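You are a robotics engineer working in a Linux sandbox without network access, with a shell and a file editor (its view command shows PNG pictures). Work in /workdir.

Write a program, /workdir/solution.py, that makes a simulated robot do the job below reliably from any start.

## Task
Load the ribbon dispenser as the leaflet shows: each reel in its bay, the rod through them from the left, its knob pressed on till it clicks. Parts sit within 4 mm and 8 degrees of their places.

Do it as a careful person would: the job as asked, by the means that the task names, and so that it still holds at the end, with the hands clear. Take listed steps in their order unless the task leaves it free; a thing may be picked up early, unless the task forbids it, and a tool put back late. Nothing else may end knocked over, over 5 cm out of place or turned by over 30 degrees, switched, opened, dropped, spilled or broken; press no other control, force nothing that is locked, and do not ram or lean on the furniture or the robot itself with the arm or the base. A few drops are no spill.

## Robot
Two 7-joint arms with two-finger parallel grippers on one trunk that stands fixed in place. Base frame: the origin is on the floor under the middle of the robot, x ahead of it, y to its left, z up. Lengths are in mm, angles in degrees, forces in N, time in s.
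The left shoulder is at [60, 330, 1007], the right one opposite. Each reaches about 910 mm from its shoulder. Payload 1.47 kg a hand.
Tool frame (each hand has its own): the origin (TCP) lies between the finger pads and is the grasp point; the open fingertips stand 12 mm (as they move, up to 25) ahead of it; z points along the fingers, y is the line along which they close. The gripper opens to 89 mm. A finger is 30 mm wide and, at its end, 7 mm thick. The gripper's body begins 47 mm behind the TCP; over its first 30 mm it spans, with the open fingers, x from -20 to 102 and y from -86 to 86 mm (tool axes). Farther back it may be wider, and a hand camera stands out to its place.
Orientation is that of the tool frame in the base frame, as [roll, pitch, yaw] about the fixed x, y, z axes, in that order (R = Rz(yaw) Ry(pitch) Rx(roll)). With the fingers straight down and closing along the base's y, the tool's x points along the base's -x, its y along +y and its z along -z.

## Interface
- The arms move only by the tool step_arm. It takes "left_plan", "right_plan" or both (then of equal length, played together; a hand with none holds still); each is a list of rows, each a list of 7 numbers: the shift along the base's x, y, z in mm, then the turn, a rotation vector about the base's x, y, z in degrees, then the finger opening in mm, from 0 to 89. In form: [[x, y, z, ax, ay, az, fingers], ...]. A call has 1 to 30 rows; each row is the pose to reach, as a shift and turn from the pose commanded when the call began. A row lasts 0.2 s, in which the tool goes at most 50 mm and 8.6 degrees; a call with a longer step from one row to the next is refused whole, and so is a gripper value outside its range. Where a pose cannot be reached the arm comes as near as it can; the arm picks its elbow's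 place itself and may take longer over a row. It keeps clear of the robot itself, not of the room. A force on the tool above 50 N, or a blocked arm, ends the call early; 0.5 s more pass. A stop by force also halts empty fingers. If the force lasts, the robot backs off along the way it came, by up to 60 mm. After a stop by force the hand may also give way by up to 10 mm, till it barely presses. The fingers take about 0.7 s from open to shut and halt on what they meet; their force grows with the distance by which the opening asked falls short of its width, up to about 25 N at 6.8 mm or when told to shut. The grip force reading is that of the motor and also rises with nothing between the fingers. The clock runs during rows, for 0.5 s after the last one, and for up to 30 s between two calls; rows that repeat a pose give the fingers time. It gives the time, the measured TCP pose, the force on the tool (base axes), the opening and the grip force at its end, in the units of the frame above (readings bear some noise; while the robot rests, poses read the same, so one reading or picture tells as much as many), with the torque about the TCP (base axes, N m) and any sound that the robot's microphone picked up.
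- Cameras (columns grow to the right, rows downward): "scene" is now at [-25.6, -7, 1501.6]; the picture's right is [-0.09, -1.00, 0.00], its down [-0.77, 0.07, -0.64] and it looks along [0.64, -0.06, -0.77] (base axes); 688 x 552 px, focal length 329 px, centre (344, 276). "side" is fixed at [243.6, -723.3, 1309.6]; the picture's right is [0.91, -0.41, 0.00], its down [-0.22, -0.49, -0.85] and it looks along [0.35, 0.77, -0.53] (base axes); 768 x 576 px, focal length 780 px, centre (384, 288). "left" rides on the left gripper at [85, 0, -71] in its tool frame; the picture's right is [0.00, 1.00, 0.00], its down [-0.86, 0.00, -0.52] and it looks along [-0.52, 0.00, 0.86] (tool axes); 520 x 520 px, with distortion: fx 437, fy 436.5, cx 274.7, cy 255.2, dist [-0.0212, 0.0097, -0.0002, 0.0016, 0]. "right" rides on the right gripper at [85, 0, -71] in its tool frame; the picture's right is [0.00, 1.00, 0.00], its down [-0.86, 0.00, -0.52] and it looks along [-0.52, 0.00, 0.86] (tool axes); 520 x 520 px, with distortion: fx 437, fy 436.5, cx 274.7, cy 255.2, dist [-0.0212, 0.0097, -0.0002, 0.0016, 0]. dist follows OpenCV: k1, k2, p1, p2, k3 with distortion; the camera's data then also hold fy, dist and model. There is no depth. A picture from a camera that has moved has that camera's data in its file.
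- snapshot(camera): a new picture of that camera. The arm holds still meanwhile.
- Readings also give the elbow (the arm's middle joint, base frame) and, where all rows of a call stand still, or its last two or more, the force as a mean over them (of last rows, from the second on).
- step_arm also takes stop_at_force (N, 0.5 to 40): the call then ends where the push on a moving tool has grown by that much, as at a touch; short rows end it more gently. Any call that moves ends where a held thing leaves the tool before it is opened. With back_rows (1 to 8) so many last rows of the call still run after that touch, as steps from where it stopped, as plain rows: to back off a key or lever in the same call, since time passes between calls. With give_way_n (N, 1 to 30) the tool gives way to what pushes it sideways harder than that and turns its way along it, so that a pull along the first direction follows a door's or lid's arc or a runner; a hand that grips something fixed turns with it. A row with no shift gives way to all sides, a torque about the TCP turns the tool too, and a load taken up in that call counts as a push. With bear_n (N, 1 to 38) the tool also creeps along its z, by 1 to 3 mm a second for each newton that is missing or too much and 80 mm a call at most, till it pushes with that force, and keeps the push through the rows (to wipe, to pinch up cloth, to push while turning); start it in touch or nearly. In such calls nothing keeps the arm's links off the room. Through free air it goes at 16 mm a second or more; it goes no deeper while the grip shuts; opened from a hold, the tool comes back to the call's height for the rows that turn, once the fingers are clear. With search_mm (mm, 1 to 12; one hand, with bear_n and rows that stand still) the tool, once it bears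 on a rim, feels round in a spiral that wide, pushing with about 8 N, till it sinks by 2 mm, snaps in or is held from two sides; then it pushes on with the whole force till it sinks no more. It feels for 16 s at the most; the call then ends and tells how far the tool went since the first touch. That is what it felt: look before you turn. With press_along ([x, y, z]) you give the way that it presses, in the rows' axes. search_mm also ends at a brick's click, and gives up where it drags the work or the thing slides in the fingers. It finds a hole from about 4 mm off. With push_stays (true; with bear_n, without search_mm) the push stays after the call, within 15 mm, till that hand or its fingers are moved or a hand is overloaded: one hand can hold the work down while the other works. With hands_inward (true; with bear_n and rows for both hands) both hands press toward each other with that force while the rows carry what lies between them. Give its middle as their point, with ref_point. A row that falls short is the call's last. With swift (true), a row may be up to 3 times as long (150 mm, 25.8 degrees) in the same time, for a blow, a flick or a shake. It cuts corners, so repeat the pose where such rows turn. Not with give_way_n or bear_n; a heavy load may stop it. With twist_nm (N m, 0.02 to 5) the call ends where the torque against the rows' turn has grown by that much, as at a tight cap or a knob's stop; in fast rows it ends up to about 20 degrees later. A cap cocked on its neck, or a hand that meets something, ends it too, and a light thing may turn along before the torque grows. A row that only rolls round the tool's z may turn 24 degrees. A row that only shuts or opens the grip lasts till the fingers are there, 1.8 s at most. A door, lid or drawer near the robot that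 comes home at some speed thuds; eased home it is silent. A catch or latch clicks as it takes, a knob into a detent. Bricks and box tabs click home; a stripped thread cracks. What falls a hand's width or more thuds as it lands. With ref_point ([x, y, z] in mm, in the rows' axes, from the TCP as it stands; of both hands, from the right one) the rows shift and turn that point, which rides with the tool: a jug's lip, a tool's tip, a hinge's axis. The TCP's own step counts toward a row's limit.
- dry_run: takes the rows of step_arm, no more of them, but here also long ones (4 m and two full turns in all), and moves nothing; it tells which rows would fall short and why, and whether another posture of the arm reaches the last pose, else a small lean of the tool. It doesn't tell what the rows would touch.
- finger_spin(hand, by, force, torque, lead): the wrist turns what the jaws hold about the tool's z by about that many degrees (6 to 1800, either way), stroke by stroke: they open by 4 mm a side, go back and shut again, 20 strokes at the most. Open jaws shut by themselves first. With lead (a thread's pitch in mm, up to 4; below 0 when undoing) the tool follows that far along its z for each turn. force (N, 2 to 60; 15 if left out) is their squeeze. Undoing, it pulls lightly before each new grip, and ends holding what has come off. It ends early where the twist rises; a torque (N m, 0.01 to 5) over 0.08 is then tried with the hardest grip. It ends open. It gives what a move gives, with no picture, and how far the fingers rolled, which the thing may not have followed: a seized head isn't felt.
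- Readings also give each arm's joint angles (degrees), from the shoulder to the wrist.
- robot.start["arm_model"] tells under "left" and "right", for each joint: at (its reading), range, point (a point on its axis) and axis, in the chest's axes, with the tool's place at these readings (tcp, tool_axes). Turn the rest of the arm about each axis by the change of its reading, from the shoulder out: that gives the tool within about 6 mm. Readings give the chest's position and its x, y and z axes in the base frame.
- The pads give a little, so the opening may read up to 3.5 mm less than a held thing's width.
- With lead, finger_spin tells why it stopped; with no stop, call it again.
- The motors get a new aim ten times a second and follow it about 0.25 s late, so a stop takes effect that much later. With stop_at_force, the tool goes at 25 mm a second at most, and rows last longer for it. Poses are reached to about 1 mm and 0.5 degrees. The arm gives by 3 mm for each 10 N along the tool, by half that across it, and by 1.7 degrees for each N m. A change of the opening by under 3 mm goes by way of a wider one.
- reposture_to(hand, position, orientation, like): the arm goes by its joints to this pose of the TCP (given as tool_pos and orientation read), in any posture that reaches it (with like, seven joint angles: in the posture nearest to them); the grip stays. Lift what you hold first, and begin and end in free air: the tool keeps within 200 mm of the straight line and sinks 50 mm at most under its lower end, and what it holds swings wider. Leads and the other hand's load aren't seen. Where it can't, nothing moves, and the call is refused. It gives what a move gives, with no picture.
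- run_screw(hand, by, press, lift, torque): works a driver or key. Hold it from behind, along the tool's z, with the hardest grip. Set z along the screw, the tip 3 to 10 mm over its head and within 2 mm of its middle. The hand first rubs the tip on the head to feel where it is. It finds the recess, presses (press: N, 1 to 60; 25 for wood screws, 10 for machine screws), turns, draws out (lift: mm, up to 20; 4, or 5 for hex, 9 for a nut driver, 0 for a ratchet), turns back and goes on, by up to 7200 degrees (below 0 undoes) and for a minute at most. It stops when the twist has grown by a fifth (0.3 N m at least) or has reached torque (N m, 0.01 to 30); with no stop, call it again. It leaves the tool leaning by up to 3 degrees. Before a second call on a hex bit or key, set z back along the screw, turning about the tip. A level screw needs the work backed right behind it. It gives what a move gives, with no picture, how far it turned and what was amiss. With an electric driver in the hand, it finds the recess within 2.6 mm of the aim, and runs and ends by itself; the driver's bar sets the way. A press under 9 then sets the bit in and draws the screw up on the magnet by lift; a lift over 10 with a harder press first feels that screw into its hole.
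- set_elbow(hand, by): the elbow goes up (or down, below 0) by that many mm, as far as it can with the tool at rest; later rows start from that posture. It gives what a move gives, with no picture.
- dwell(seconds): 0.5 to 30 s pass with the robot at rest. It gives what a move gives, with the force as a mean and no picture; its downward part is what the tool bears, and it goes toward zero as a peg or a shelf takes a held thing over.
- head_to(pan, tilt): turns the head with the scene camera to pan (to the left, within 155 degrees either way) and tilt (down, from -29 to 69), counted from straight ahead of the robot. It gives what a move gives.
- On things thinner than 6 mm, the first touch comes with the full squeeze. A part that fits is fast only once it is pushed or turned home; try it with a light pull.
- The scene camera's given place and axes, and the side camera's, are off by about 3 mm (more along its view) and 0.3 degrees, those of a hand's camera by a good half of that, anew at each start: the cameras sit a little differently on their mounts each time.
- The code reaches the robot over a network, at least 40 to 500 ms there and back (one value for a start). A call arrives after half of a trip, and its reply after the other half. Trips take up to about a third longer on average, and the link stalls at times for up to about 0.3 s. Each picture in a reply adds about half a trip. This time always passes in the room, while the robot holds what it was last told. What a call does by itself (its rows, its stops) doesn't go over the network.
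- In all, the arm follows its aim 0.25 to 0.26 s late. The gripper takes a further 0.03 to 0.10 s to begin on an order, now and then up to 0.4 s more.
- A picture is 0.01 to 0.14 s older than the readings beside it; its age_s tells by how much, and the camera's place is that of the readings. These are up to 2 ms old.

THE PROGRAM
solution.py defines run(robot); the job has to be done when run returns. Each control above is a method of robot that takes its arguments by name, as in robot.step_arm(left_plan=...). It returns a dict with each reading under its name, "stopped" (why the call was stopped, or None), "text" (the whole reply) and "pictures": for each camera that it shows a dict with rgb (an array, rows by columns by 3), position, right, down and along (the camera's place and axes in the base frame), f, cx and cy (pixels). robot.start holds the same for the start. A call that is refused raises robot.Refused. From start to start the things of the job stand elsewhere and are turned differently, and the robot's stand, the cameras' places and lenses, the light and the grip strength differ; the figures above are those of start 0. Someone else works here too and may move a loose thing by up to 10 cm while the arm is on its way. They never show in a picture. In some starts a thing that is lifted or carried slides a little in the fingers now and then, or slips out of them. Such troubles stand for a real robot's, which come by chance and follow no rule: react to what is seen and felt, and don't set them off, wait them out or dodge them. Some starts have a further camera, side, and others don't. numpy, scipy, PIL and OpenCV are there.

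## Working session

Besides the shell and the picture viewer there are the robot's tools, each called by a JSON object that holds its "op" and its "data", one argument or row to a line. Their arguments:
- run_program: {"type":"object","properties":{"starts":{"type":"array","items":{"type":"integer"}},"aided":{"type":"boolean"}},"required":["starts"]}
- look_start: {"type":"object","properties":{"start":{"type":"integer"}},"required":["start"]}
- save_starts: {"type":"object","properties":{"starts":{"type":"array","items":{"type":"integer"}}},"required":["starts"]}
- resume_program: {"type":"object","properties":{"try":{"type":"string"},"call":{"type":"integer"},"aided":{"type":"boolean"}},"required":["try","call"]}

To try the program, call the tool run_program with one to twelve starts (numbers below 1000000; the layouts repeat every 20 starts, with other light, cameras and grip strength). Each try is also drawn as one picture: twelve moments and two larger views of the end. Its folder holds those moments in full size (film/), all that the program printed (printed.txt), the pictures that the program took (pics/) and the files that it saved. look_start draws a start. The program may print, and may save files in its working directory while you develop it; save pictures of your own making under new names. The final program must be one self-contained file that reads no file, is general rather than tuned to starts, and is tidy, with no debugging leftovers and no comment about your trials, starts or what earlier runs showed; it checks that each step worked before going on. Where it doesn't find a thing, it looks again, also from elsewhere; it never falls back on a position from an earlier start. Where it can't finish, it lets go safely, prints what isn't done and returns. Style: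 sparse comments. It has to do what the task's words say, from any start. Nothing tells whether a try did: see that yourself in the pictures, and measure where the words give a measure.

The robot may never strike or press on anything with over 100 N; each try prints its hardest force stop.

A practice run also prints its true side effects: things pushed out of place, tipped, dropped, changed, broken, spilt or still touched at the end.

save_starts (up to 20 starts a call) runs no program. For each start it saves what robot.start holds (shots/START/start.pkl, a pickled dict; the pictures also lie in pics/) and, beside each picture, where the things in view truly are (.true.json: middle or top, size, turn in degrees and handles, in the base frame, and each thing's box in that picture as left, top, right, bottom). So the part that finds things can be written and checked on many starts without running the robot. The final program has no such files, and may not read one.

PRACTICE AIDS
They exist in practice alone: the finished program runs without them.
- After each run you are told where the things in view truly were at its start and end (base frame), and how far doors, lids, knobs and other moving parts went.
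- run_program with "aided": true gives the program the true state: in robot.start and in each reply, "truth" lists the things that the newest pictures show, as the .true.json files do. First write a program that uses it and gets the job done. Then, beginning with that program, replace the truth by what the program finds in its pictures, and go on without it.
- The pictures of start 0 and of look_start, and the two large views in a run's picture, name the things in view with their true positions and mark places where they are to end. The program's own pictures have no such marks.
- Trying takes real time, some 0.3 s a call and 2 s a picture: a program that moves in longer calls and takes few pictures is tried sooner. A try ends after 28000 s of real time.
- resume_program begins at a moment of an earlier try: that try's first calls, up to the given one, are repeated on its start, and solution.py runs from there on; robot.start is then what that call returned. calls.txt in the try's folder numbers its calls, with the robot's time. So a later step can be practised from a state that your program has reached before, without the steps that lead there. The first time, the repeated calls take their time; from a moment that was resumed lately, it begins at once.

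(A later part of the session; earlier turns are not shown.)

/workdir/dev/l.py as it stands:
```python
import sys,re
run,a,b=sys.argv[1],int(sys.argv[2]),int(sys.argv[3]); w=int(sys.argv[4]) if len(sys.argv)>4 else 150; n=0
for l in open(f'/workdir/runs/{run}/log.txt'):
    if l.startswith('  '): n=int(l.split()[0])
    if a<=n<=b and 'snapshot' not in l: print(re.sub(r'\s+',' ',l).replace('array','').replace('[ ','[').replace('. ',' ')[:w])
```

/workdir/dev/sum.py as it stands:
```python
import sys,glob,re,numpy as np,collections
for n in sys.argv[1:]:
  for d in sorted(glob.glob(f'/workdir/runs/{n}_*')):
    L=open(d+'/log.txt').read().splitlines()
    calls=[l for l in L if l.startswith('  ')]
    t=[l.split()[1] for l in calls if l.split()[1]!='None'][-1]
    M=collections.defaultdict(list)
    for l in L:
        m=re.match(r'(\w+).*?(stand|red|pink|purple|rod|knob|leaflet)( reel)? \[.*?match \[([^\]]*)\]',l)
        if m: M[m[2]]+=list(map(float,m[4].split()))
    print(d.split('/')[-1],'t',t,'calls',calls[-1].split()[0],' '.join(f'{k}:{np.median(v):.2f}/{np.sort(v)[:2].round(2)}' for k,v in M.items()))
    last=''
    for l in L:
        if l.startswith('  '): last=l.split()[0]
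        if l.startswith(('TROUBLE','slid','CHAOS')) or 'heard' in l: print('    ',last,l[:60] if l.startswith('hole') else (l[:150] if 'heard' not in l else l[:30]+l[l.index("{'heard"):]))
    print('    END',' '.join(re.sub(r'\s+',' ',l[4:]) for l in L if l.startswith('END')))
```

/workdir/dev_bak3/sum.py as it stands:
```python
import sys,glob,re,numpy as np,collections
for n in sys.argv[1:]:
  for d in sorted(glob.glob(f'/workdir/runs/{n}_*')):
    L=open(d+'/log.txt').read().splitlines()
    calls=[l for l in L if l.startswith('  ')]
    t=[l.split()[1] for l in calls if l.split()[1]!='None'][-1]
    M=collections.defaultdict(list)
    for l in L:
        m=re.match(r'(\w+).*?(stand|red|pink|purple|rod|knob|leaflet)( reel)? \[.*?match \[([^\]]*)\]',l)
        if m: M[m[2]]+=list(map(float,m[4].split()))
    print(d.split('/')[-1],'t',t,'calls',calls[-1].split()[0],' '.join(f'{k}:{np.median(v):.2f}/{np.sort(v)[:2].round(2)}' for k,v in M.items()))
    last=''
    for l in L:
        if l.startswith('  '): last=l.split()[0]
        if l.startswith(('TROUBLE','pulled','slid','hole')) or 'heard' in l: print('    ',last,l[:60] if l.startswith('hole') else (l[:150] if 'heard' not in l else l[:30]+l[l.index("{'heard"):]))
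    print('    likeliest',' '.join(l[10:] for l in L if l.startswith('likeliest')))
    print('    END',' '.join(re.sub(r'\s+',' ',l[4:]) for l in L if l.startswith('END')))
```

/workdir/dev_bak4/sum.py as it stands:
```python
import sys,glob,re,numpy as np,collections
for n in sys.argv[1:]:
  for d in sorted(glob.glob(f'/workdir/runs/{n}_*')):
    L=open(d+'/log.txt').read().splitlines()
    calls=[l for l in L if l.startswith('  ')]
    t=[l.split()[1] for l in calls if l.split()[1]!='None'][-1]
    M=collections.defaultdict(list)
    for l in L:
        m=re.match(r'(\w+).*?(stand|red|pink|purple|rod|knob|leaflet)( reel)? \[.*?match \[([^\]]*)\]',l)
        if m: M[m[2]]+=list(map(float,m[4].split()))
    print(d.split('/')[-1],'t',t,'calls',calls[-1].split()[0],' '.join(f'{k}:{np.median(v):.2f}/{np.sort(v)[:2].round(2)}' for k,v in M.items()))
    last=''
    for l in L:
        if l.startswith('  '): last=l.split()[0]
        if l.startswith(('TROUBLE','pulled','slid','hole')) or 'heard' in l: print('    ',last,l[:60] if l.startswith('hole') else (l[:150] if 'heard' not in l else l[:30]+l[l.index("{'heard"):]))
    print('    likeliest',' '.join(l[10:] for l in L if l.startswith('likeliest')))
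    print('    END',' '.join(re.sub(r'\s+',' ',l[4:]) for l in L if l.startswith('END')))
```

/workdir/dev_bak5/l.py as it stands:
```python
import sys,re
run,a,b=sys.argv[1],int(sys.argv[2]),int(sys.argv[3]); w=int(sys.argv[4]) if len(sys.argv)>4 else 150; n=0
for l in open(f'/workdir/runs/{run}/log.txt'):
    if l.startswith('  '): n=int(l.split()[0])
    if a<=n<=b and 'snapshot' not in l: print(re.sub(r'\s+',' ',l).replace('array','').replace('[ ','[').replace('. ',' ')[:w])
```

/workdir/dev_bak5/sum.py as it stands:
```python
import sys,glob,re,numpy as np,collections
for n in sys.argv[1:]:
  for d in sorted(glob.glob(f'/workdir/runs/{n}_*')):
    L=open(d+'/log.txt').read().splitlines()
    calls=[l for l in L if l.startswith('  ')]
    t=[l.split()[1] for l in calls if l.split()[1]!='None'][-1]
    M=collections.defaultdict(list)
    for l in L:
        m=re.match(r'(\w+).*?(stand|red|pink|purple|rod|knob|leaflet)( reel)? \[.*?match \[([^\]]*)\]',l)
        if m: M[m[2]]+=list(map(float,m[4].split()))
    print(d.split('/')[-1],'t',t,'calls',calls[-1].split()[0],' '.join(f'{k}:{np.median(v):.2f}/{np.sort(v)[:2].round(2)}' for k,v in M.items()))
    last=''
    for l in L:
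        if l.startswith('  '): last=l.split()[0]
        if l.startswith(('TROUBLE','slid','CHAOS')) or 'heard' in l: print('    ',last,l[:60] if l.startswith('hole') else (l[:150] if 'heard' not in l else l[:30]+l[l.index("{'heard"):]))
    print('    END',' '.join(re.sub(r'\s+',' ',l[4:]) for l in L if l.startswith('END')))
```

{"op": "run_program", "data": {
  "starts": [2,6,10,11,17,4,7,13],
  "aided": true
}}

```text
start 2: the program ran to its end; ended at 819 s after 378 calls; force stops 0; side effects: none; picture: runs/021_start2/film.png
truly, at the start (base frame, mm): ribbon dispenser stand middle [617.0, 5.0, 774.0], turned -74.0 degrees; satin ribbon reel middle [596.0, -266.0, 777.0], turned 157.0 degrees; satin ribbon reel middle [533.0, -239.0, 777.0], turned 157.0 degrees; satin ribbon reel middle [648.0, -289.0, 777.0], turned 157.0 degrees; dispenser rod middle [555.0, 210.0, 766.0], turned -67.0 degrees; rod knob middle [600.0, 156.0, 764.0], turned 78.0 degrees; rod rest middle [582.0, 201.0, 753.0], turned -100.0 degrees; letter peg middle [475.0, 480.0, 767.0], turned -90.0 degrees; letter peg middle [420.0, 480.0, 767.0], turned -90.0 degrees; letter peg middle [530.0, 480.0, 767.0], turned -90.0 degrees; letter rack middle [475.0, 480.0, 750.0], turned -90.0 degrees
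truly, at the end (base frame, mm): ribbon dispenser stand middle [617.0, 6.0, 774.0], turned -74.0 degrees; satin ribbon reel middle [607.0, 38.0, 789.0], turned 16.0 degrees; satin ribbon reel middle [616.0, 9.0, 789.0], turned 16.0 degrees; satin ribbon reel middle [625.0, -24.0, 789.0], turned 16.0 degrees; dispenser rod middle [616.0, 9.0, 791.0], turned -164.0 degrees; rod knob middle [636.0, -60.0, 791.0], turned 16.0 degrees; letter peg middle [420.0, 480.0, 767.0], turned -90.0 degrees; letter peg middle [475.0, 480.0, 767.0], turned -90.0 degrees; letter rack middle [475.0, 480.0, 750.0], turned -90.0 degrees; letter peg middle [530.0, 480.0, 767.0], turned -90.0 degrees; peg holder middle [475.0, 665.0, 758.0], turned -90.0 degrees; spool cradle middle [585.0, -261.0, 752.0], turned -23.0 degrees; stamp handle middle [575.0, 665.0, 790.0], turned -90.0 degrees; handle rest middle [575.0, 665.0, 749.0], turned -90.0 degrees; rod rest middle [582.0, 201.0, 753.0], turned -100.0 degrees
While threading the rod: the rod slipped out of the fingers.
The dispenser is loaded.

start 6: the program ran to its end; ended at 915 s after 405 calls; force stops 0; side effects: none; picture: runs/021_start6/film.png
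truly, at the start (base frame, mm): ribbon dispenser stand middle [639.0, -53.0, 774.0], turned 54.0 degrees; satin ribbon reel middle [636.0, -210.0, 777.0], turned -169.0 degrees; satin ribbon reel middle [569.0, -224.0, 777.0], turned -169.0 degrees; satin ribbon reel middle [692.0, -199.0, 777.0], turned -169.0 degrees; dispenser rod middle [601.0, 211.0, 766.0], turned -73.0 degrees; rod knob middle [641.0, 153.0, 764.0], turned 72.0 degrees; rod rest middle [627.0, 200.0, 753.0], turned -106.0 degrees; letter peg middle [470.0, 430.0, 767.0], turned -90.0 degrees; letter peg middle [525.0, 430.0, 767.0], turned -90.0 degrees; letter rack middle [525.0, 430.0, 750.0], turned -90.0 degrees; letter peg middle [580.0, 430.0, 767.0], turned -90.0 degrees
truly, at the end (base frame, mm): ribbon dispenser stand middle [602.0, -28.0, 774.0], turned -91.0 degrees; satin ribbon reel middle [602.0, 7.0, 789.0], turned 179.0 degrees; satin ribbon reel middle [601.0, -24.0, 789.0], turned 179.0 degrees; satin ribbon reel middle [601.0, -58.0, 789.0], turned 179.0 degrees; dispenser rod middle [601.0, -24.0, 791.0], turned 179.0 degrees; rod knob middle [601.0, -95.0, 791.0], turned 179.0 degrees; letter peg middle [470.0, 430.0, 767.0], turned -90.0 degrees; letter peg middle [525.0, 430.0, 767.0], turned -90.0 degrees; letter rack middle [525.0, 430.0, 750.0], turned -90.0 degrees; letter peg middle [580.0, 430.0, 767.0], turned -90.0 degrees; peg holder middle [525.0, 615.0, 758.0], turned -90.0 degrees; stamp handle middle [625.0, 615.0, 790.0], turned -90.0 degrees; handle rest middle [625.0, 615.0, 749.0], turned -90.0 degrees; spool cradle middle [625.0, -213.0, 752.0], turned 11.0 degrees
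While threading the rod: the rod slipped out of the fingers.
The dispenser is loaded.

start 10: the program ran to its end; ended at 935 s after 445 calls; force stops 0; side effects: none; picture: runs/021_start10/film.png
truly, at the start (base frame, mm): ribbon dispenser stand middle [695.0, -80.0, 774.0], turned 13.0 degrees; satin ribbon reel middle [699.0, -277.0, 777.0], turned -172.0 degrees; satin ribbon reel middle [631.0, -287.0, 777.0], turned -172.0 degrees; satin ribbon reel middle [756.0, -270.0, 777.0], turned -172.0 degrees; dispenser rod middle [663.0, 158.0, 766.0], turned -47.0 degrees; rod knob middle [724.0, 124.0, 764.0], turned 98.0 degrees; letter peg middle [520.0, 480.0, 767.0], turned -90.0 degrees; letter peg middle [575.0, 480.0, 767.0], turned -90.0 degrees; peg holder middle [575.0, 665.0, 758.0], turned -90.0 degrees; letter rack middle [575.0, 480.0, 750.0], turned -90.0 degrees; letter peg middle [630.0, 480.0, 767.0], turned -90.0 degrees; stamp handle middle [675.0, 665.0, 790.0], turned -90.0 degrees; letter peg middle [520.0, 850.0, 767.0], turned -90.0 degrees
truly, at the end (base frame, mm): ribbon dispenser stand middle [626.0, -37.0, 774.0], turned -90.0 degrees; satin ribbon reel middle [626.0, -3.0, 789.0], turned -180.0 degrees; satin ribbon reel middle [626.0, -33.0, 789.0], turned -180.0 degrees; satin ribbon reel middle [626.0, -68.0, 789.0], turned -180.0 degrees; dispenser rod middle [626.0, -33.0, 791.0], turned -180.0 degrees; rod knob middle [626.0, -105.0, 791.0], turned -180.0 degrees; letter peg middle [520.0, 480.0, 767.0], turned -90.0 degrees; letter peg middle [575.0, 480.0, 767.0], turned -90.0 degrees; letter rack middle [575.0, 480.0, 750.0], turned -90.0 degrees; letter peg middle [630.0, 480.0, 767.0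], turned -90.0 degrees; peg holder middle [575.0, 665.0, 758.0], turned -90.0 degrees
While setting the stand: the views of the stand disagree.
While threading the rod: the rod slipped out of the fingers.
The dispenser is loaded.

start 11: the program ran to its end; ended at 936 s after 434 calls; force stops 0; side effects: none; picture: runs/021_start11/film.png
truly, at the start (base frame, mm): ribbon dispenser stand middle [575.0, -163.0, 774.0], turned -32.0 degrees; satin ribbon reel middle [585.0, -344.0, 777.0], turned 175.0 degrees; satin ribbon reel middle [516.0, -338.0, 777.0], turned 175.0 degrees; satin ribbon reel middle [642.0, -349.0, 777.0], turned 175.0 degrees; dispenser rod middle [558.0, 178.0, 766.0], turned -56.0 degrees; rod knob middle [613.0, 134.0, 764.0], turned 89.0 degrees; rod rest middle [586.0, 175.0, 753.0], turned -89.0 degrees
truly, at the end (base frame, mm): ribbon dispenser stand middle [579.0, -57.0, 774.0], turned -90.0 degrees; satin ribbon reel middle [579.0, -22.0, 789.0], turned 0.0 degrees; satin ribbon reel middle [579.0, -52.0, 789.0], turned 0.0 degrees; satin ribbon reel middle [579.0, -87.0, 789.0], turned 180.0 degrees; dispenser rod middle [579.0, -52.0, 791.0], turned 180.0 degrees; rod knob middle [579.0, -123.0, 791.0], turned 180.0 degrees; letter peg middle [420.0, 430.0, 767.0], turned -90.0 degrees; letter peg middle [475.0, 430.0, 767.0], turned -90.0 degrees; letter rack middle [475.0, 430.0, 750.0], turned -90.0 degrees; letter peg middle [530.0, 430.0, 767.0], turned -90.0 degrees; peg holder middle [475.0, 615.0, 758.0], turned -90.0 degrees; spool cradle middle [573.0, -342.0, 752.0], turned -5.0 degrees; stamp handle middle [575.0, 615.0, 790.0], turned -90.0 degrees; handle rest middle [575.0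, 615.0, 749.0], turned -90.0 degrees
While threading the rod: the rod slipped out of the fingers.
The dispenser is loaded.

start 17: the program ran to its end; ended at 896 s after 386 calls; force stops 0; side effects: none; picture: runs/021_start17/film.png
truly, at the start (base frame, mm): ribbon dispenser stand middle [574.0, -118.0, 774.0], turned -44.0 degrees; satin ribbon reel middle [583.0, -342.0, 777.0], turned 149.0 degrees; satin ribbon reel middle [524.0, -307.0, 777.0], turned 149.0 degrees; satin ribbon reel middle [632.0, -372.0, 777.0], turned 149.0 degrees; dispenser rod middle [549.0, 189.0, 766.0], turned -55.0 degrees; rod knob middle [604.0, 147.0, 764.0], turned 90.0 degrees; rod rest middle [577.0, 187.0, 753.0], turned -88.0 degrees; spool cradle middle [573.0, -336.0, 752.0], turned -31.0 degrees; letter peg middle [420.0, 430.0, 767.0], turned -90.0 degrees; letter peg middle [475.0, 430.0, 767.0], turned -90.0 degrees; letter peg middle [530.0, 430.0, 767.0], turned -90.0 degrees; letter rack middle [475.0, 430.0, 750.0], turned -90.0 degrees; leaflet middle [794.0, -95.0, 873.0], turned -90.0 degrees
truly, at the end (base frame, mm): ribbon dispenser stand middle [609.0, -119.0, 774.0], turned -90.0 degrees; satin ribbon reel middle [609.0, -85.0, 789.0], turned 0.0 degrees; satin ribbon reel middle [609.0, -116.0, 789.0], turned -180.0 degrees; satin ribbon reel middle [610.0, -150.0, 789.0], turned 0.0 degrees; dispenser rod middle [610.0, -116.0, 791.0], turned 0.0 degrees; rod knob middle [610.0, -187.0, 791.0], turned -180.0 degrees; letter peg middle [420.0, 430.0, 767.0], turned -90.0 degrees; letter peg middle [475.0, 430.0, 767.0], turned -90.0 degrees; letter rack middle [475.0, 430.0, 750.0], turned -90.0 degrees; letter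 peg middle [530.0, 430.0, 767.0], turned -90.0 degrees; peg holder middle [475.0, 615.0, 758.0], turned -90.0 degrees; spool cradle middle [573.0, -336.0, 752.0], turned -31.0 degrees; stamp handle middle [575.0, 615.0, 790.0], turned -90.0 degrees; handle rest middle [575.0, 615.0, 749.0], turned -90.0 degrees; rod rest middle [577.0, 187.0, 753.0], turned -88.0 degrees
While setting the stand: the views of the stand disagree.
While threading the rod: the rod slipped out of the fingers.
While threading the rod: the rod slipped out of the fingers.
The dispenser is loaded.

start 4: the program ran to its end; ended at 1068 s after 495 calls; force stops 0; side effects: dispenser knob on the floor; picture: runs/021_start4/film.png
truly, at the start (base frame, mm): ribbon dispenser stand middle [637.0, -80.0, 774.0], turned -31.0 degrees; satin ribbon reel middle [632.0, -266.0, 777.0], turned 176.0 degrees; satin ribbon reel middle [563.0, -261.0, 777.0], turned 176.0 degrees; satin ribbon reel middle [689.0, -269.0, 777.0], turned 176.0 degrees; dispenser rod middle [622.0, 261.0, 766.0], turned -67.0 degrees; rod knob middle [668.0, 208.0, 764.0], turned 77.0 degrees; rod rest middle [649.0, 253.0, 753.0], turned -100.0 degrees; letter peg middle [470.0, 480.0, 767.0], turned -90.0 degrees; letter peg middle [525.0, 480.0, 767.0], turned -90.0 degrees
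truly, at the end (base frame, mm): ribbon dispenser stand middle [618.0, -4.0, 774.0], turned -90.0 degrees; satin ribbon reel middle [618.0, 30.0, 789.0], turned -180.0 degrees; satin ribbon reel middle [618.0, -1.0, 789.0], turned 0.0 degrees; satin ribbon reel middle [618.0, -35.0, 789.0], turned 0.0 degrees; dispenser rod middle [618.0, -1.0, 791.0], turned 0.0 degrees; rod knob middle [277.0, -118.0, 11.0], turned 61.0 degrees; letter peg middle [470.0, 480.0, 767.0], turned -90.0 degrees; letter peg middle [525.0, 480.0, 767.0], turned -90.0 degrees; letter rack middle [525.0, 480.0, 750.0], turned -90.0 degrees; letter peg middle [580.0, 480.0, 767.0], turned -90.0 degrees; peg holder middle [525.0, 665.0, 758.0], turned -90.0 degrees; spool cradle middle [620.0, -264.0, 752.0], turned -4.0 degrees; stamp handle middle [625.0, 665.0, 790.0], turned -90.0 degrees; rod rest middle [636.0, 250.0, 753.0], turned -99.0 degrees
While setting the stand: the views of the stand disagree.
While threading the rod: the rod slipped out of the fingers.
While threading the rod: the rod slipped out of the fingers.
While threading the rod: the fingers met something at the rod.
While threading the rod: the fingers met something at the rod.
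While pressing the knob on: the knob was not found.
While pressing the knob on: the knob was not found.
While pressing the knob on: the knob was not found.
Stopped, since the knob was not found. Not done: pressing the knob on

start 7: the program ran to its end; ended at 443 s after 187 calls; force stops 0; side effects: dispenser red spool on the floor; picture: runs/021_start7/film.png
truly, at the start (base frame, mm): ribbon dispenser stand middle [550.0, -21.0, 774.0], turned -172.0 degrees; satin ribbon reel middle [550.0, -319.0, 777.0], turned -179.0 degrees; satin ribbon reel middle [481.0, -321.0, 777.0], turned -179.0 degrees; satin ribbon reel middle [607.0, -318.0, 777.0], turned -179.0 degrees; dispenser rod middle [488.0, 196.0, 766.0], turned -73.0 degrees; rod knob middle [528.0, 138.0, 764.0], turned 71.0 degrees; rod rest middle [514.0, 184.0, 753.0], turned -106.0 degrees; spool cradle middle [538.0, -320.0, 752.0], turned 1.0 degrees; letter peg middle [425.0, 430.0, 767.0], turned -90.0 degrees; letter peg middle [480.0, 430.0, 767.0], turned -90.0 degrees; letter peg middle [370.0, 430.0, 767.0], turned -90.0 degrees; letter rack middle [425.0, 430.0, 750.0], turned -90.0 degrees; leaflet middle [744.0, -95.0, 873.0], turned -90.0 degrees
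truly, at the end (base frame, mm): ribbon dispenser stand middle [542.0, -54.0, 774.0], turned -90.0 degrees; satin ribbon reel middle [251.0, -184.0, 9.0], turned -103.0 degrees; satin ribbon reel middle [481.0, -321.0, 777.0], turned -95.0 degrees; satin ribbon reel middle [607.0, -319.0, 777.0], turned -89.0 degrees; dispenser rod middle [488.0, 196.0, 766.0], turned -73.0 degrees; rod knob middle [528.0, 138.0, 764.0], turned 71.0 degrees; letter peg middle [370.0, 430.0, 767.0], turned -90.0 degrees; letter peg middle [425.0, 430.0, 767.0], turned -90.0 degrees; letter rack middle [425.0, 430.0, 750.0], turned -90.0 degrees; letter peg middle [480.0, 430.0, 767.0], turned -90.0 degrees; peg holder middle [425.0, 615.0, 758.0], turned -90.0 degrees; stamp handle middle [525.0, 615.0, 790.0], turned -90.0 degrees; spool cradle middle [538.0, -320.0, 752.0], turned 1.0 degrees; handle rest middle [525.0, 615.0, 749.0], turned -90.0 degrees; rod rest middle [514.0, 184.0, 753.0], turned -106.0 degrees
While loading the red reel: the red reel slipped out of the fingers.
While loading the red reel: the red reel was not found.
While loading the red reel: the red reel was not found.
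While loading the red reel: the red reel was not found.
Stopped, since the red reel was not found. Not done: loading the red reel, loading the pink reel, loading the purple reel, threading the rod, pressing the knob on

start 13: the program ran to its end; ended at 680 s after 343 calls; force stops 0; side effects: none; picture: runs/021_start13/film.png
truly, at the start (base frame, mm): ribbon dispenser stand middle [621.0, -88.0, 774.0], turned -155.0 degrees; satin ribbon reel middle [645.0, -273.0, 777.0], turned -173.0 degrees; satin ribbon reel middle [577.0, -282.0, 777.0], turned -173.0 degrees; satin ribbon reel middle [702.0, -266.0, 777.0], turned -173.0 degrees; dispenser rod middle [603.0, 193.0, 766.0], turned -66.0 degrees; rod knob middle [650.0, 140.0, 764.0], turned 79.0 degrees; peg holder middle [525.0, 665.0, 758.0], turned -90.0 degrees; stamp handle middle [625.0, 665.0, 790.0], turned -90.0 degrees; letter peg middle [470.0, 480.0, 767.0], turned -90.0 degrees; letter peg middle [525.0, 480.0, 767.0], turned -90.0 degrees; handle rest middle [625.0, 665.0, 749.0], turned -90.0 degrees; letter rack middle [525.0, 480.0, 750.0], turned -90.0 degrees; letter peg middle [580.0, 480.0, 767.0], turned -90.0 degrees; letter peg middle [470.0, 850.0, 767.0], turned -90.0 degrees; letter peg middle [525.0, 850.0, 767.0], turned -90.0 degrees; letter rack middle [525.0, 850.0, 750.0], turned -90.0 degrees
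truly, at the end (base frame, mm): ribbon dispenser stand middle [604.0, -25.0, 774.0], turned -90.0 degrees; satin ribbon reel middle [604.0, 9.0, 789.0], turned 0.0 degrees; satin ribbon reel middle [604.0, -22.0, 789.0], turned 0.0 degrees; satin ribbon reel middle [604.0, -56.0, 789.0], turned 0.0 degrees; dispenser rod middle [604.0, -22.0, 791.0], turned 180.0 degrees; rod knob middle [604.0, -93.0, 791.0], turned 180.0 degrees; letter peg middle [470.0, 480.0, 767.0], turned -90.0 degrees; letter peg middle [525.0, 480.0, 767.0], turned -90.0 degrees; letter rack middle [525.0, 480.0, 750.0], turned -90.0 degrees; letter peg middle [580.0, 480.0, 767.0], turned -90.0 degrees; peg holder middle [525.0, 665.0, 758.0], turned -90.0 degrees; spool cradle middle [634.0, -275.0, 752.0], turned 7.0 degrees; stamp handle middle [625.0, 665.0, 790.0], turned -90.0 degrees
While threading the rod: the rod slipped out of the fingers.
The dispenser is loaded.
```

```bash
cd /workdir && python dev/sum.py 021 | cut -c1-150 | grep -v END; python dev/l.py 021_start7 50 80 170
```

```text
021_start10 t 935.4 calls 445 leaflet:0.71/[0.71] stand:0.56/[0.09 0.17] red:0.64/[0.6  0.63] pink:0.69/[0.64 0.64] purple:0.68/[0.61 0.66] rod:0.64/[
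     46 TROUBLE the views of the stand disagree
     236 CHAOS rod [629.35 139.85 790.91] [-174.29    0.99   50.91] True
     237 TROUBLE the rod slipped out of the fingers
     432   432 908.3 right n3 [-0.  2. {'heard': 'snap'}
021_start11 t 936.0 calls 434 leaflet:0.65/[0.65] stand:0.51/[0.17 0.39] red:0.60/[0.56 0.57] pink:0.62/[0.51 0.55] purple:0.62/[0.57 0.58] rod:0.65/[
     236 CHAOS rod [578.2  103.57 792.23] [-162.7    -0.09   52.23] True
     237 TROUBLE the rod slipped out of the fingers
     412   412 879.0 right n3 [ 0.  2. {'heard': 'snap'}
021_start13 t 679.8 calls 343 leaflet:0.81/[0.81] stand:0.53/[0.2  0.43] red:0.63/[0.57 0.59] pink:0.65/[0.58 0.63] purple:0.66/[0.58 0.61] rod:0.68/[
     184 CHAOS rod [604.09 159.5  790.81] [-187.58    0.06   50.81] True
     185 TROUBLE the rod slipped out of the fingers
     330   330 654.0 right n3 [ 0.  2. {'heard': 'snap'}
021_start17 t 895.9 calls 386 leaflet:0.81/[0.81] stand:0.51/[0.12 0.16] red:0.65/[0.59 0.61] pink:0.67/[0.56 0.57] purple:0.66/[0.61 0.61] rod:0.62/[
     44 TROUBLE the views of the stand disagree
     190 TROUBLE the rod slipped out of the fingers
     227 CHAOS rod [608.19  66.29 792.52] [-187.4     0.03   52.52] True
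     228 TROUBLE the rod slipped out of the fingers
     364   364 837.7 right n3 [-0.  2. {'heard': 'snap'}
021_start2 t 818.5 calls 378 leaflet:0.79/[0.79] stand:0.51/[0.22 0.38] red:0.60/[0.58 0.59] pink:0.65/[0.55 0.57] purple:0.63/[0.57 0.58] rod:0.64/[0
     197 CHAOS rod [566.53 173.5  791.53] [-176.44   -0.45   51.53] True
     198 TROUBLE the rod slipped out of the fingers
     362   362 780.8 right n3 [-0.6  1.{'heard': 'snap'}
021_start4 t 1068.4 calls 495 leaflet:0.77/[0.77] stand:0.55/[0.11 0.13] red:0.64/[0.56 0.61] pink:0.70/[0.58 0.62] purple:0.71/[0.58 0.6 ] rod:0.64/[
     16 TROUBLE the views of the stand disagree
     224 CHAOS rod [618.45 186.3  792.01] [-189.56    0.67   52.01] True
     225 TROUBLE the rod slipped out of the fingers
     251   251 515.7 left n3 [ 0.  0.  {'heard': 'thud, thud, thud'}
     251 TROUBLE the rod slipped out of the fingers
     271 TROUBLE the fingers met something at the rod
     292 TROUBLE the fingers met something at the rod
     427 TROUBLE the knob was not found
     459 TROUBLE the knob was not found
     494 TROUBLE the knob was not found
021_start6 t 915.0 calls 405 leaflet:0.80/[0.8] stand:0.51/[0.2 0.3] red:0.59/[0.55 0.58] pink:0.62/[0.57 0.57] purple:0.62/[0.53 0.53] rod:0.63/[0.19
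     150 slid 0.53 purple reel [602.14 -54.35 813.91] yaw -90.48 pitch -0.34 match [0.53] ('local', array([-2.09,  0.28, 13.13]), array([56.35, -0.1 ,
     200 CHAOS rod [602.98 150.19 790.9 ] [-176.83   -0.22   50.9 ] True
     201 TROUBLE the rod slipped out of the fingers
     383   383 858.7 right n3 [ 0.  2. {'heard': 'snap'}
021_start7 t 442.7 calls 187 leaflet:0.67/[0.67] stand:0.54/[0.19 0.33] red:0.07/[0. 0.] pink:0.60/[0.6] purple:0.66/[0.66]
     66   66 148.5 right n20 [ -5.8 30{'heard': 'thud, thud', 'stopped in row 14 (right hand)': 'the held thing left the tool; the commanded pose is n
     68 TROUBLE the red reel slipped out of the fingers
     105 TROUBLE the red reel was not found
     145 TROUBLE the red reel was not found
     186 TROUBLE the red reel was not found
 50 116.7 reposture_to cpu 20 
 55 122.8 right n14 [194.9 137 -129.3 -0.9 -0.1 60.1 89 ] -> [543.8, -291.8, 900.6] F [0.31, 0.22, 0.01] gap 89.0 J [9 120 -124] 
search red reel [548.8 -318.58 777.8 ] yaw 1.31 pitch 0.22 match [0.63] ([550.0, -319.0, 777.0], -179.0, 90) 
search pink reel [479.99 -319.62 778.39] yaw 1.32 pitch 0.34 match [0.6] ([481.0, -321.0, 777.0], -179.0, 90) 
search purple reel [605.96 -317.43 777.76] yaw -178.78 pitch -0.41 match [0.66] ([607.0, -318.0, 777.0], -179.0, 90) 
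 58 135.7 right n30 [-6.3 -26.3 -60.7 12.3 -5.7 -128.2 76 ] -> [539.8, -319.9, 839.1] F [0.09, 0.15, 0.08] gap 75.5 J [-1 134 0] 
track red reel [550.08 -319.31 778.37] yaw 1.12 pitch -0.14 match [0.63] ([550.0, -319.0, 777.0], -179.0, 90) 
pick red reel [549.29 -319.32 776.51] yaw 1.19 pitch 0.26 match [0.54 0.61] ([550.0, -319.0, 777.0], -179.0, 90) 
 61 138.5 right n3 [2.3 -0.1 -16.6 0 0 -0.3 76 ] -> [540.1, -318.8, 822.9] F [0.43, -0.14, -0.11] gap 75.5 J [-1 135 0] 
 62 140.8 right n9 [6.6 -0.6 -31.4 0 0 0 76 ] 4 -> [546.8, -320.2, 791.5] F [0.8, -0.4, 0.5] gap 75.5 J [-1 134 0] 
 63 142.4 right n3 [0 0 0 0 0 0 0.] -> [546.9, -320.2, 791.0] F [-0.06, -0.05, 0.2] gap 53.6 J [-1 134 0] 
 64 143.5 right n3 [0 0 10 0 -0 0 0.] -> [546.7, -321.0, 801.8] F [-0.16, -0.26, -0.13] gap 53.6 J [-1 134 0] 
 65 145.1 right n5 [0.2 0.6 53.9 0 0 0 0 ] -> [547.7, -320.3, 856.5] F [-0.26, 0.02, 0.52] gap 53.6 J [-1 132 0] 
 66 148.5 right n20 [-5.8 303.4 11 0.3 0.2 -90.9 0 ] -> [540.2, -80.9, 865.0] F [-0.5, 0.9, -0.3] gap 0.0 J [1 107 108] stopped in row 14 (right hand): the held thing lef
 68 151.3 right n3 [0 0 0 0 0 0 73.] -> [541.3, -84.1, 864.9] F [-0.08, 0.11, -0.09] gap 72.9 J [1 107 108] 
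TROUBLE the red reel slipped out of the fingers 
 69 152.4 left n3 [-0.1 -0.2 -0.1 0 0 0 89 ] -> [349.6, 429.9, 1029.9] F [0.18, 0.04, -0.34] gap 89.1 J [1 137 -90] 
 70 153.6 right n3 [1.1 -3.2 -0.1 -0.1 -0 -0.1 73 ] -> [542.9, -87.7, 864.9] F [0.1, 0.26, -0.29] gap 72.9 J [1 107 108] 
 71 160.4 right n30 [-18.5 48.4 21.8 -3.3 13 167.6 89 ] -> [524.4, -38.9, 886.6] F [0.7, -0.2, 0.5] gap 88.9 J [28 106 -58] 
 72 163.4 right n12 [-3.5 9.2 4.2 -1.6 -0.7 32 89 ] -> [519.7, -27.9, 891.8] F [0.02, 0.03, 0.12] gap 88.9 J [33 104 -86] 
track stand [541.73 -53.3 740 ] yaw -90.08 pitch 0.00 match [0.51] ([542.0, -54.0, 774.0], -90.0, 0) 
 75 171.0 right n19 [-169.5 -402.8 138.7 0.9 0 -59.9 89 ] -> [349.9, -431.9, 1030.4] F [-0.15, 0.24, 0.02] gap 88.9 J [4 137 -92] 
 78 176.7 right n18 [169.7 371.7 -129.3 -1.1 -0.1 59.9 89 ] -> [519.8, -60.5, 899.2] F [0.14, 0.12, 0.02] gap 88.9 J [33 108 -90] 
track red reel [542.54 -86.57 786.57] yaw -71.57 pitch -1.41 match [0.07] ([251.0, -184.0, 9.0], -103.0, 0) 
```

```bash
cd /workdir && python dev/l.py 021_start4 224 320 150 | grep -v "^track stand" ; ls runs/021_start4/ | grep -E '^o(2[3-9]|3[01])' | tr '\n' ' '
```

```text
 224 452.6 left n6 [0 -9.6 -0 0 0 0 33.4] 9 -> [618.2, 195.9, 808.1] F [0.45, 0.18, -0.22] gap 33.4 J [6 102 -73] 
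CHAOS rod [618.45 186.3 792.01] [-189.56 0.67 52.01] True 
 225 453.9 left n3 [0 0 0 0 0 0 41.] -> [618.2, 196.0, 808.1] F [0.02, 0.1, 0.25] gap 41.6 J [6 102 -73] 
TROUBLE the rod slipped out of the fingers 
 226 455.1 left n3 [0 0.1 0 0 0 0 41 ] -> [618.2, 195.9, 808.1] F [-0.37, -0.11, -0.34] gap 41.6 J [6 102 -73] 
 227 456.3 right n3 [-0.2 -0.2 0.2 0 0 0.1 89 ] -> [524.0, -67.6, 914.4] F [-0.17, -0.29, -0.02] gap 88.8 J [43 133 122] 
 228 457.7 left n4 [0 0 50.3 0 0 -0 41 ] -> [617.2, 195.5, 858.4] F [-0.36, -0.06, 0.11] gap 41.6 J [6 100 -74] 
 229 461.9 left n17 [-267.7 234.2 171.6 -0.4 0 20.2 41 ] -> [350.6, 430.7, 1028.7] F [-0.2, -0.07, 0.0] gap 41.6 J [-8 137 -84] 
 230 468.6 right n30 [41.8 54.1 -13.6 -18.2 -15.3 147.8 89 ] -> [565.1, -14.0, 899.1] F [-0.1, 0.2, -0.6] gap 88.8 J [48 68 23] 
 231 474.4 right n26 [29.5 38.2 -9.6 14 -3.1 104.9 89 ] -> [595.7, 23.7, 890.9] F [0.0, -0.01, 0.01] gap 88.8 J [63 73 -72] 
 234 482.2 right n22 [-245.4 -453.7 139 0 0 0 89 ] -> [347.4, -429.6, 1029.2] F [-0.14, -0.48, -0.07] gap 88.8 J [134 133 -100] 
 235 485.9 reposture_to cpu 70 
 238 491.3 left n16 [245.1 -270.7 -142.1 1 -0.3 -60.1 89 ] -> [594.2, 161.0, 887.0] F [-0.16, -0.48, -0.34] gap 89.0 J [6 102 -110] 
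track rod [620.11 191.06 784.67] yaw -88.21 pitch -3.49 match [0.08] ([611.0, 126.0, 759.0], 4.0, 91) 
search rod [607.01 189.37 759.54] yaw -86.70 pitch -0.62 match [0.71] ([611.0, 126.0, 759.0], 4.0, 91) 
track knob [669.41 210.44 761.94] yaw 80.61 pitch 0.49 match [0.65] ([668.0, 209.0, 764.0], -20.0, 90) 
 241 502.1 left n11 [11.8 36.5 -40.1 -0.8 0.3 43.2 44 ] -> [606.5, 196.2, 846.8] F [-0.11, -0.12, -0.09] gap 44.0 J [-1 104 -73] 
 242 503.7 left n5 [0 0.3 -20.4 0 0 0 44 ] 6 -> [606.6, 197.1, 827.7] F [0.2, -0.8, 0.7] gap 44.0 J [0 105 -73] 
track rod [607.13 189.49 759.45] yaw -86.60 pitch -1.26 match [0.66] ([611.0, 126.0, 759.0], 4.0, 91) 
pick rod [607.12 189.57 759.24] yaw -86.59 pitch -0.90 match [0.65 0.7 ] ([611.0, 126.0, 759.0], 4.0, 91) 
 245 506.6 left n3 [0.1 0.2 -16.3 -0.1 0.1 0.2 44 ] -> [606.6, 198.4, 811.2] F [-0.22, 0.47, -0.46] gap 44.0 J [0 105 -73] 
 246 509.0 left n9 [0.1 -1.3 -33 0 0 0 44 ] 4 -> [606.3, 194.2, 778.1] F [0.0, -0.2, -0.3] gap 44.0 J [0 106 -73] 
 247 509.9 left n2 [0.3 2 0.1 0.1 -0.1 0 44 ] -> [606.7, 196.8, 778.3] F [-0.7, 0.4, -0.4] gap 44.0 J [0 106 -73] 
 248 511.6 left n3 [0 0 0 0 0 0 0.] -> [607.5, 196.9, 779.3] F [1.29, 0.05, 0.75] gap 22.1 J [0 106 -73] 
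 249 512.7 left n3 [0 0 10 0 0 0 0.] -> [606.2, 198.2, 789.7] F [-0.11, 0.18, -1.53] gap 22.1 J [0 106 -73] 
 250 514.1 left n4 [0.4 0.1 32.5 0.1 0 0 0 ] -> [609.0, 196.8, 823.5] F [-0.37, 0.23, 0.11] gap 0.0 J [0 105 -73] 
 251 515.7 left n3 [0 0 0 0 0 0 42.] -> [608.9, 196.8, 823.3] F [-0.16, 0.06, -0.11] gap 42.1 J [0 105 -73] {'heard': 'thud, thud, thud'} 
TROUBLE the rod slipped out of the fingers 
 252 516.9 left n3 [0.9 -0.8 0.9 -0.1 -0.1 -0 42 ] -> [610.1, 197.0, 823.2] F [-0.13, -0.39, 0.07] gap 42.1 J [0 104 -73] 
 253 518.1 right n3 [-0.3 -0.2 -0.2 -0.1 0.1 0 89 ] -> [349.7, -430.7, 1030.0] F [-0.35, -0.26, 0.26] gap 88.8 J [1 137 -90] 
 254 519.5 left n4 [0 0 35.1 0 0 -0 42 ] -> [610.0, 197.8, 860.8] F [0.04, 0.37, 0.08] gap 42.1 J [0 103 -73] 
 255 523.5 left n16 [-259.5 232.7 170.4 0.1 0.2 16.6 42 ] -> [347.6, 429.6, 1028.2] F [-0.13, -0.1, 0.28] gap 42.1 J [-14 137 -80] 
 256 528.6 right n22 [245.4 453.8 -138.8 -1 0 59.7 89 ] -> [595.5, 23.4, 891.4] F [0.3, -0.09, 0.11] gap 88.8 J [26 75 -86] 
 259 536.5 right n22 [-245.3 -453.7 138.7 1 -0.1 -59.7 89 ] -> [349.4, -430.0, 1029.2] F [-0.1, -0.28, -0.03] gap 88.8 J [1 138 -90] 
 262 541.9 left n16 [237.6 -266.9 -141.9 0.9 -0.4 -60 89 ] -> [587.3, 162.9, 888.1] F [0.09, -0.41, -0.27] gap 89.0 J [-2 104 -112] 
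track rod [608.83 187.58 790.75] yaw -84.04 pitch -5.33 match [0.26] ([624.0, 134.0, 758.0], 0.0, 91) 
search rod [624.19 197.61 759.88] yaw -90.82 pitch -0.70 match [0.71] ([624.0, 134.0, 758.0], 0.0, 91) 
track knob [667.71 211.06 761.08] yaw 78.43 pitch 3.51 match [0.06] ([277.0, -118.0, 11.0], 61.0, 90) 
 265 553.7 left n10 [37.4 42.2 -40.7 -0.8 0.4 39.1 44 ] -> [623.7, 202.6, 845.3] F [-0.11, 0.21, -0.19] gap 43.8 J [-7 100 -81] 
 266 555.1 left n4 [0.3 1.3 -19.3 0 0 0 44 ] 6 -> [624.5, 205.9, 826.0] F [0.2, -0.5, -0.5] gap 43.8 J [-7 100 -82] 
track rod [625.29 197.95 759.42] yaw -90.73 pitch -1.07 match [0.66] ([624.0, 134.0, 758.0], 0.0, 91) 
pick rod [625.27 198.75 757.91] yaw -90.71 pitch -1.20 match [0.63 0.69] ([624.0, 134.0, 758.0], 0.0, 91) 
 269 558.1 left n3 [1.1 2.6 -20 0 0 0.2 44 ] -> [624.7, 207.9, 805.1] F [0.27, 0.16, -0.7] gap 43.8 J [-7 101 -82] 
 270 560.1 left n8 [0.7 -0.1 -30.2 0 0 0 44 ] 4 -> [626.2, 208.9, 786.9] F [-1.0, 0.3, 0.8] gap 43.8 J [-6 101 -82] stopped in row 7 (left hand): the 
 271 561.5 left n4 [-0.8 -1.1 36 -0 -0.1 0.2 44 ] -> [626.8, 207.6, 821.4] F [-0.06, 0.16, 0.11] gap 43.8 J [-6 100 -81] 
TROUBLE the fingers met something at the rod 
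 272 562.7 left n3 [0.7 -0.1 -0.8 -0 -0 0.1 44 ] -> [626.8, 207.5, 821.4] F [-0.08, -0.35, 0.02] gap 43.8 J [-6 100 -81] 
 273 563.9 right n3 [-0.3 0.1 -0.5 -0.1 -0.1 0.1 89 ] -> [349.4, -429.9, 1029.1] F [0.09, -0.04, -0.45] gap 88.8 J [1 138 -90] 
 274 565.3 left n4 [0 0 36.7 -0 0 -0 44 ] -> [627.0, 207.6, 856.9] F [0.17, 0.11, -0.11] gap 43.8 J [-7 99 -81] 
 275 569.7 left n18 [-276.9 222.4 172.5 -0 0.1 20.4 44 ] -> [347.9, 429.0, 1030.6] F [-0.47, 0.27, 0.15] gap 43.8 J [-18 137 -78] 
 276 574.8 right n22 [245.2 453.6 -137.9 -0.8 0.2 59.8 89 ] -> [593.4, 22.4, 891.5] F [-0.01, 0.39, -0.07] gap 88.8 J [26 77 -86] 
track red reel [618.03 30.73 789.15] yaw -90.00 pitch 0.36 match [0.65] ('local', ([-33.7 , -0.1 , 49.15]), ([57.29, -0.07, 0.36])) ([618.0, 30.0, 789
verify 0.4 red reel [618.03 30.73 789.15] yaw -90.00 pitch 0.36 match [0.65] ('local', ([-33.7 , -0.1 , 49.15]), ([57.29, -0.07, 0.36])) ([618.0, 30.0
track pink reel [618.12 1.05 788.84] yaw -90.14 pitch 0.50 match [0.73] ('local', ([-4.02, -0.04, 48.84]), ([57.29, -0.2 , 0.5 ])) ([618.0, 1.0, 789.0
verify 0.5 pink reel [618.12 1.05 788.84] yaw -90.14 pitch 0.50 match [0.73] ('local', ([-4.02, -0.04, 48.84]), ([57.29, -0.2 , 0.5 ])) ([618.0, 1.0, 
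track purple reel [618.32 -33.37 788.95] yaw -89.99 pitch 0.12 match [0.72] ('local', ([30.4 , 0.12, 48.95]), ([57.3 , -0.06, 0.12])) ([619.0, -34.0, 
verify 0.1 purple reel [618.32 -33.37 788.95] yaw -89.99 pitch 0.12 match [0.72] ('local', ([30.4 , 0.12, 48.95]), ([57.3 , -0.06, 0.12])) ([619.0, -3
 279 583.2 right n22 [-244 -453.1 138.7 0.9 0.1 -59.9 89 ] -> [349.3, -428.5, 1028.4] F [0.1, -0.02, 0.54] gap 88.8 J [1 138 -89] 
 282 588.6 left n16 [253.2 -257.4 -143.1 0.9 -0.3 -60 89 ] -> [602.7, 172.4, 887.9] F [-0.07, -0.27, -0.07] gap 88.9 J [-7 102 -116] 
track rod [624.57 197.74 759.76] yaw -90.88 pitch -0.53 match [0.71] ([624.0, 134.0, 758.0], 0.0, 91) 
 285 605.7 left n30 [16.8 10.7 -29.1 -8.9 -8.3 167 44 ] -> [618.6, 182.3, 858.6] F [-0.8, 0.2, 0.8] gap 44.2 J [-37 104 44] 
 286 609.5 left n16 [5.2 3.3 -9 2.4 -1.2 51.8 44 ] -> [624.3, 186.4, 850.5] F [-0.01, -0.04, 0.06] gap 44.2 J [-46 95 93] 
 287 611.2 left n6 [0 -0.1 -25.2 0 0 0 44 ] 6 -> [625.3, 186.1, 825.4] F [-0.1, -0.6, 0.1] gap 44.2 J [-44 95 92] 
track rod [624.82 197.51 759.15] yaw -90.87 pitch -1.34 match [0.66] ([624.0, 134.0, 758.0], 0.0, 91) 
pick rod [624.75 197.73 759.67] yaw -90.84 pitch -0.85 match [0.65 0.7 ] ([624.0, 134.0, 758.0], 0.0, 91) 
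 290 614.0 left n3 [0.2 2.8 -15.8 0.1 0 0.1 44 ] -> [625.2, 188.7, 809.1] F [0.08, -0.13, -0.15] gap 44.2 J [-45 96 91] 
 291 616.4 left n9 [-0.5 5.9 -31.7 0 0 0 44 ] 4 -> [624.6, 194.1, 785.4] F [0.7, -0.4, 0.7] gap 44.2 J [-44 97 90] stopped in row 9 (left hand): the f
 292 617.8 left n4 [-0 -7.8 39.3 0.2 -0 0.1 44 ] -> [624.9, 184.7, 824.4] F [0.01, -0.16, 0.51] gap 44.2 J [-46 95 92] 
TROUBLE the fingers met something at the rod 
 293 618.9 left n3 [0.2 -0.8 -0.1 0.1 -0 -0 44 ] -> [625.8, 184.8, 824.1] F [0.1, -0.29, -0.09] gap 44.2 J [-46 95 92] 
 294 620.1 right n3 [-0 0.9 -0.8 -0.2 0 0.1 89 ] -> [349.4, -427.3, 1027.9] F [-0.1, 0.19, -0.13] gap 88.8 J [1 138 -89] 
 295 621.5 left n4 [0 0 36 0 0 0 44.] -> [625.3, 184.3, 861.1] F [-0.02, 0.32, -0.01] gap 44.2 J [-47 93 93] 
 296 628.3 left n30 [-267.4 238.6 164.5 -2.8 13.5 -154.1 44 ] -> [356.9, 422.2, 1026.1] F [0.3, -0.6, -0.3] gap 44.2 J [-46 134 -44] 
 297 629.7 left n4 [-7.7 6.9 4.7 0.3 0.1 -4.5 44 ] -> [348.9, 430.0, 1030.0] F [-0.1, 0.26, 0.07] gap 44.2 J [-45 134 -48] 
 298 631.9 reposture_to cpu 102 
 299 637.0 right n22 [245.3 452.3 -137.2 -0.7 0.2 59.7 89 ] -> [594.3, 24.3, 889.7] F [0.06, 0.12, 0.27] gap 88.8 J [25 76 -86] 
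track red reel [618.03 30.8 789.05] yaw -90.00 pitch 0.40 match [0.65] ('local', ([-33.63, -0.08, 49.05]), ([57.29, -0.08, 0.4 ])) ([618.0, 30.0, 789.
verify 0.4 red reel [618.03 30.8 789.05] yaw -90.00 pitch 0.40 match [0.65] ('local', ([-33.63, -0.08, 49.05]), ([57.29, -0.08, 0.4 ])) ([618.0, 30.0,
track pink reel [618.13 1.12 788.75] yaw -90.20 pitch 0.45 match [0.73] ('local', ([-3.95, -0.03, 48.75]), ([57.29, -0.28, 0.45])) ([618.0, 1.0, 789.0
verify 0.5 pink reel [618.13 1.12 788.75] yaw -90.20 pitch 0.45 match [0.73] ('local', ([-3.95, -0.03, 48.75]), ([57.29, -0.28, 0.45])) ([618.0, 1.0, 
track purple reel [618.35 -33.4 788.78] yaw -90.03 pitch 0.22 match [0.71] ('local', ([30.56, 0.14, 48.78]), ([57.3 , -0.11, 0.22])) ([619.0, -34.0, 7
verify 0.2 purple reel [618.35 -33.4 788.78] yaw -90.03 pitch 0.22 match [0.71] ('local', ([30.56, 0.14, 48.78]), ([57.3 , -0.11, 0.22])) ([619.0, -34
 302 645.7 right n22 [-244.6 -454.1 139.6 0.9 0 -60 89 ] -> [348.9, -428.7, 1029.9] F [-0.32, -0.03, -0.19] gap 88.8 J [1 138 -89] 
 305 651.2 left n16 [251.4 -258.5 -142.8 1 -0.5 -59.9 89 ] -> [601.9, 173.6, 889.0] F [0.42, 0.13, -0.13] gap 88.5 J [18 102 -108] 
track rod [624.57 197.66 759.51] yaw -90.84 pitch -0.52 match [0.71] ([624.0, 134.0, 758.0], 0.0, 91) 
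 308 663.5 left n12 [22.1 -19.7 -38.3 -10.4 4.2 39.1 30 ] -> [622.9, 152.2, 849.2] F [-0.01, 0.11, -0.05] gap 29.7 J [15 100 -78] 
 309 665.2 left n6 [0.5 0.2 -25.6 0 0 0 30 ] 6 -> [623.3, 152.4, 823.0] F [0.0, -0.6, -0.9] gap 29.7 J [14 100 -78] 
track rod [625.05 198.51 759.05] yaw -90.75 pitch -0.04 match [0.7] ([624.0, 134.0, 758.0], 0.0, 91) 
pick rod [624.96 198.17 759.17] yaw -90.71 pitch -1.27 match [0.65 0.67] ([624.0, 134.0, 758.0], 0.0, 91) 
 312 668.2 left n3 [0.5 -2.3 -16.8 -0 0 0.1 30 ] -> [623.6, 149.1, 805.5] F [0.27, 0.05, -0.57] gap 29.7 J [14 100 -78] 
 313 670.4 left n8 [0.7 -4.3 -29.9 0 0 0 30 ] 4 -> [625.9, 146.0, 777.4] F [-0.1, -0.7, 0.9] gap 29.7 J [14 100 -78] 
 314 671.4 left n2 [-1.1 -0.9 -1.2 -0.1 0 0.1 30 ] -> [623.6, 144.7, 775.4] F [-0.1, 0.5, -0.1] gap 29.7 J [14 101 -78] 
 315 672.9 left n3 [0 0 0 0 0 0 0.] -> [623.7, 144.8, 775.5] F [-0.09, -0.04, -0.14] gap 7.9 J [14 101 -78] 
 316 674.1 left n3 [0 0 10 0 -0 -0 0.] -> [624.7, 144.7, 786.3] F [-0.14, 0.08, -0.31] gap 7.9 J [14 100 -78] 
 317 675.6 left n4 [-0.6 -0.1 31.9 -0.1 0 0.1 0 ] -> [624.7, 144.7, 818.1] F [-0.27, 0.17, -0.51] gap 7.9 J [15 100 -77] 
track rod [625.47 197.66 802.89] yaw -90.66 pitch -0.28 match [0.62] ('local', ([-54.76, -0.13, 5.68]), ([56.39, -0.14, 10.13])) ([624.0, 134.0, 801.0
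 320 683.8 left n30 [120.7 144.9 -0.9 -0 -0.3 167.5 0 ] -> [744.5, 289.8, 816.2] F [1.3, 0.1, 0.1] gap 7.6 J [-28 65 77] 
o233_077_track_stand.jpg o237_room.png o240_078_track_rod.jpg o240_079_search_rod.jpg o240_080_track_knob.jpg o244_081_track_rod.jpg o244_082_pick_rod.jpg o244_083_pick_rod.jpg o258_084_track_stand.jpg o261_room.png o264_085_track_rod.jpg o264_086_search_rod.jpg o264_087_track_knob.jpg o268_088_track_rod.jpg o268_089_pick_rod.jpg o268_090_pick_rod.jpg o278_091_track_stand.jpg o278_092_track_red.jpg o278_093_verify_red.jpg o278_094_track_pink.jpg o278_095_verify_pink.jpg o278_096_track_purple.jpg o278_097_verify_purple.jpg o281_room.png o284_098_track_rod.jpg o289_099_track_rod.jpg o289_100_pick_rod.jpg o289_101_pick_rod.jpg o301_102_track_stand.jpg o301_103_track_red.jpg o301_104_verify_red.jpg o301_105_track_pink.jpg o301_106_verify_pink.jpg o301_107_track_purple.jpg o301_108_verify_purple.jpg o304_room.png o307_109_track_rod.jpg o311_110_track_rod.jpg o311_111_pick_rod.jpg o311_112_pick_rod.jpg o319_113_track_rod.jpg 
```

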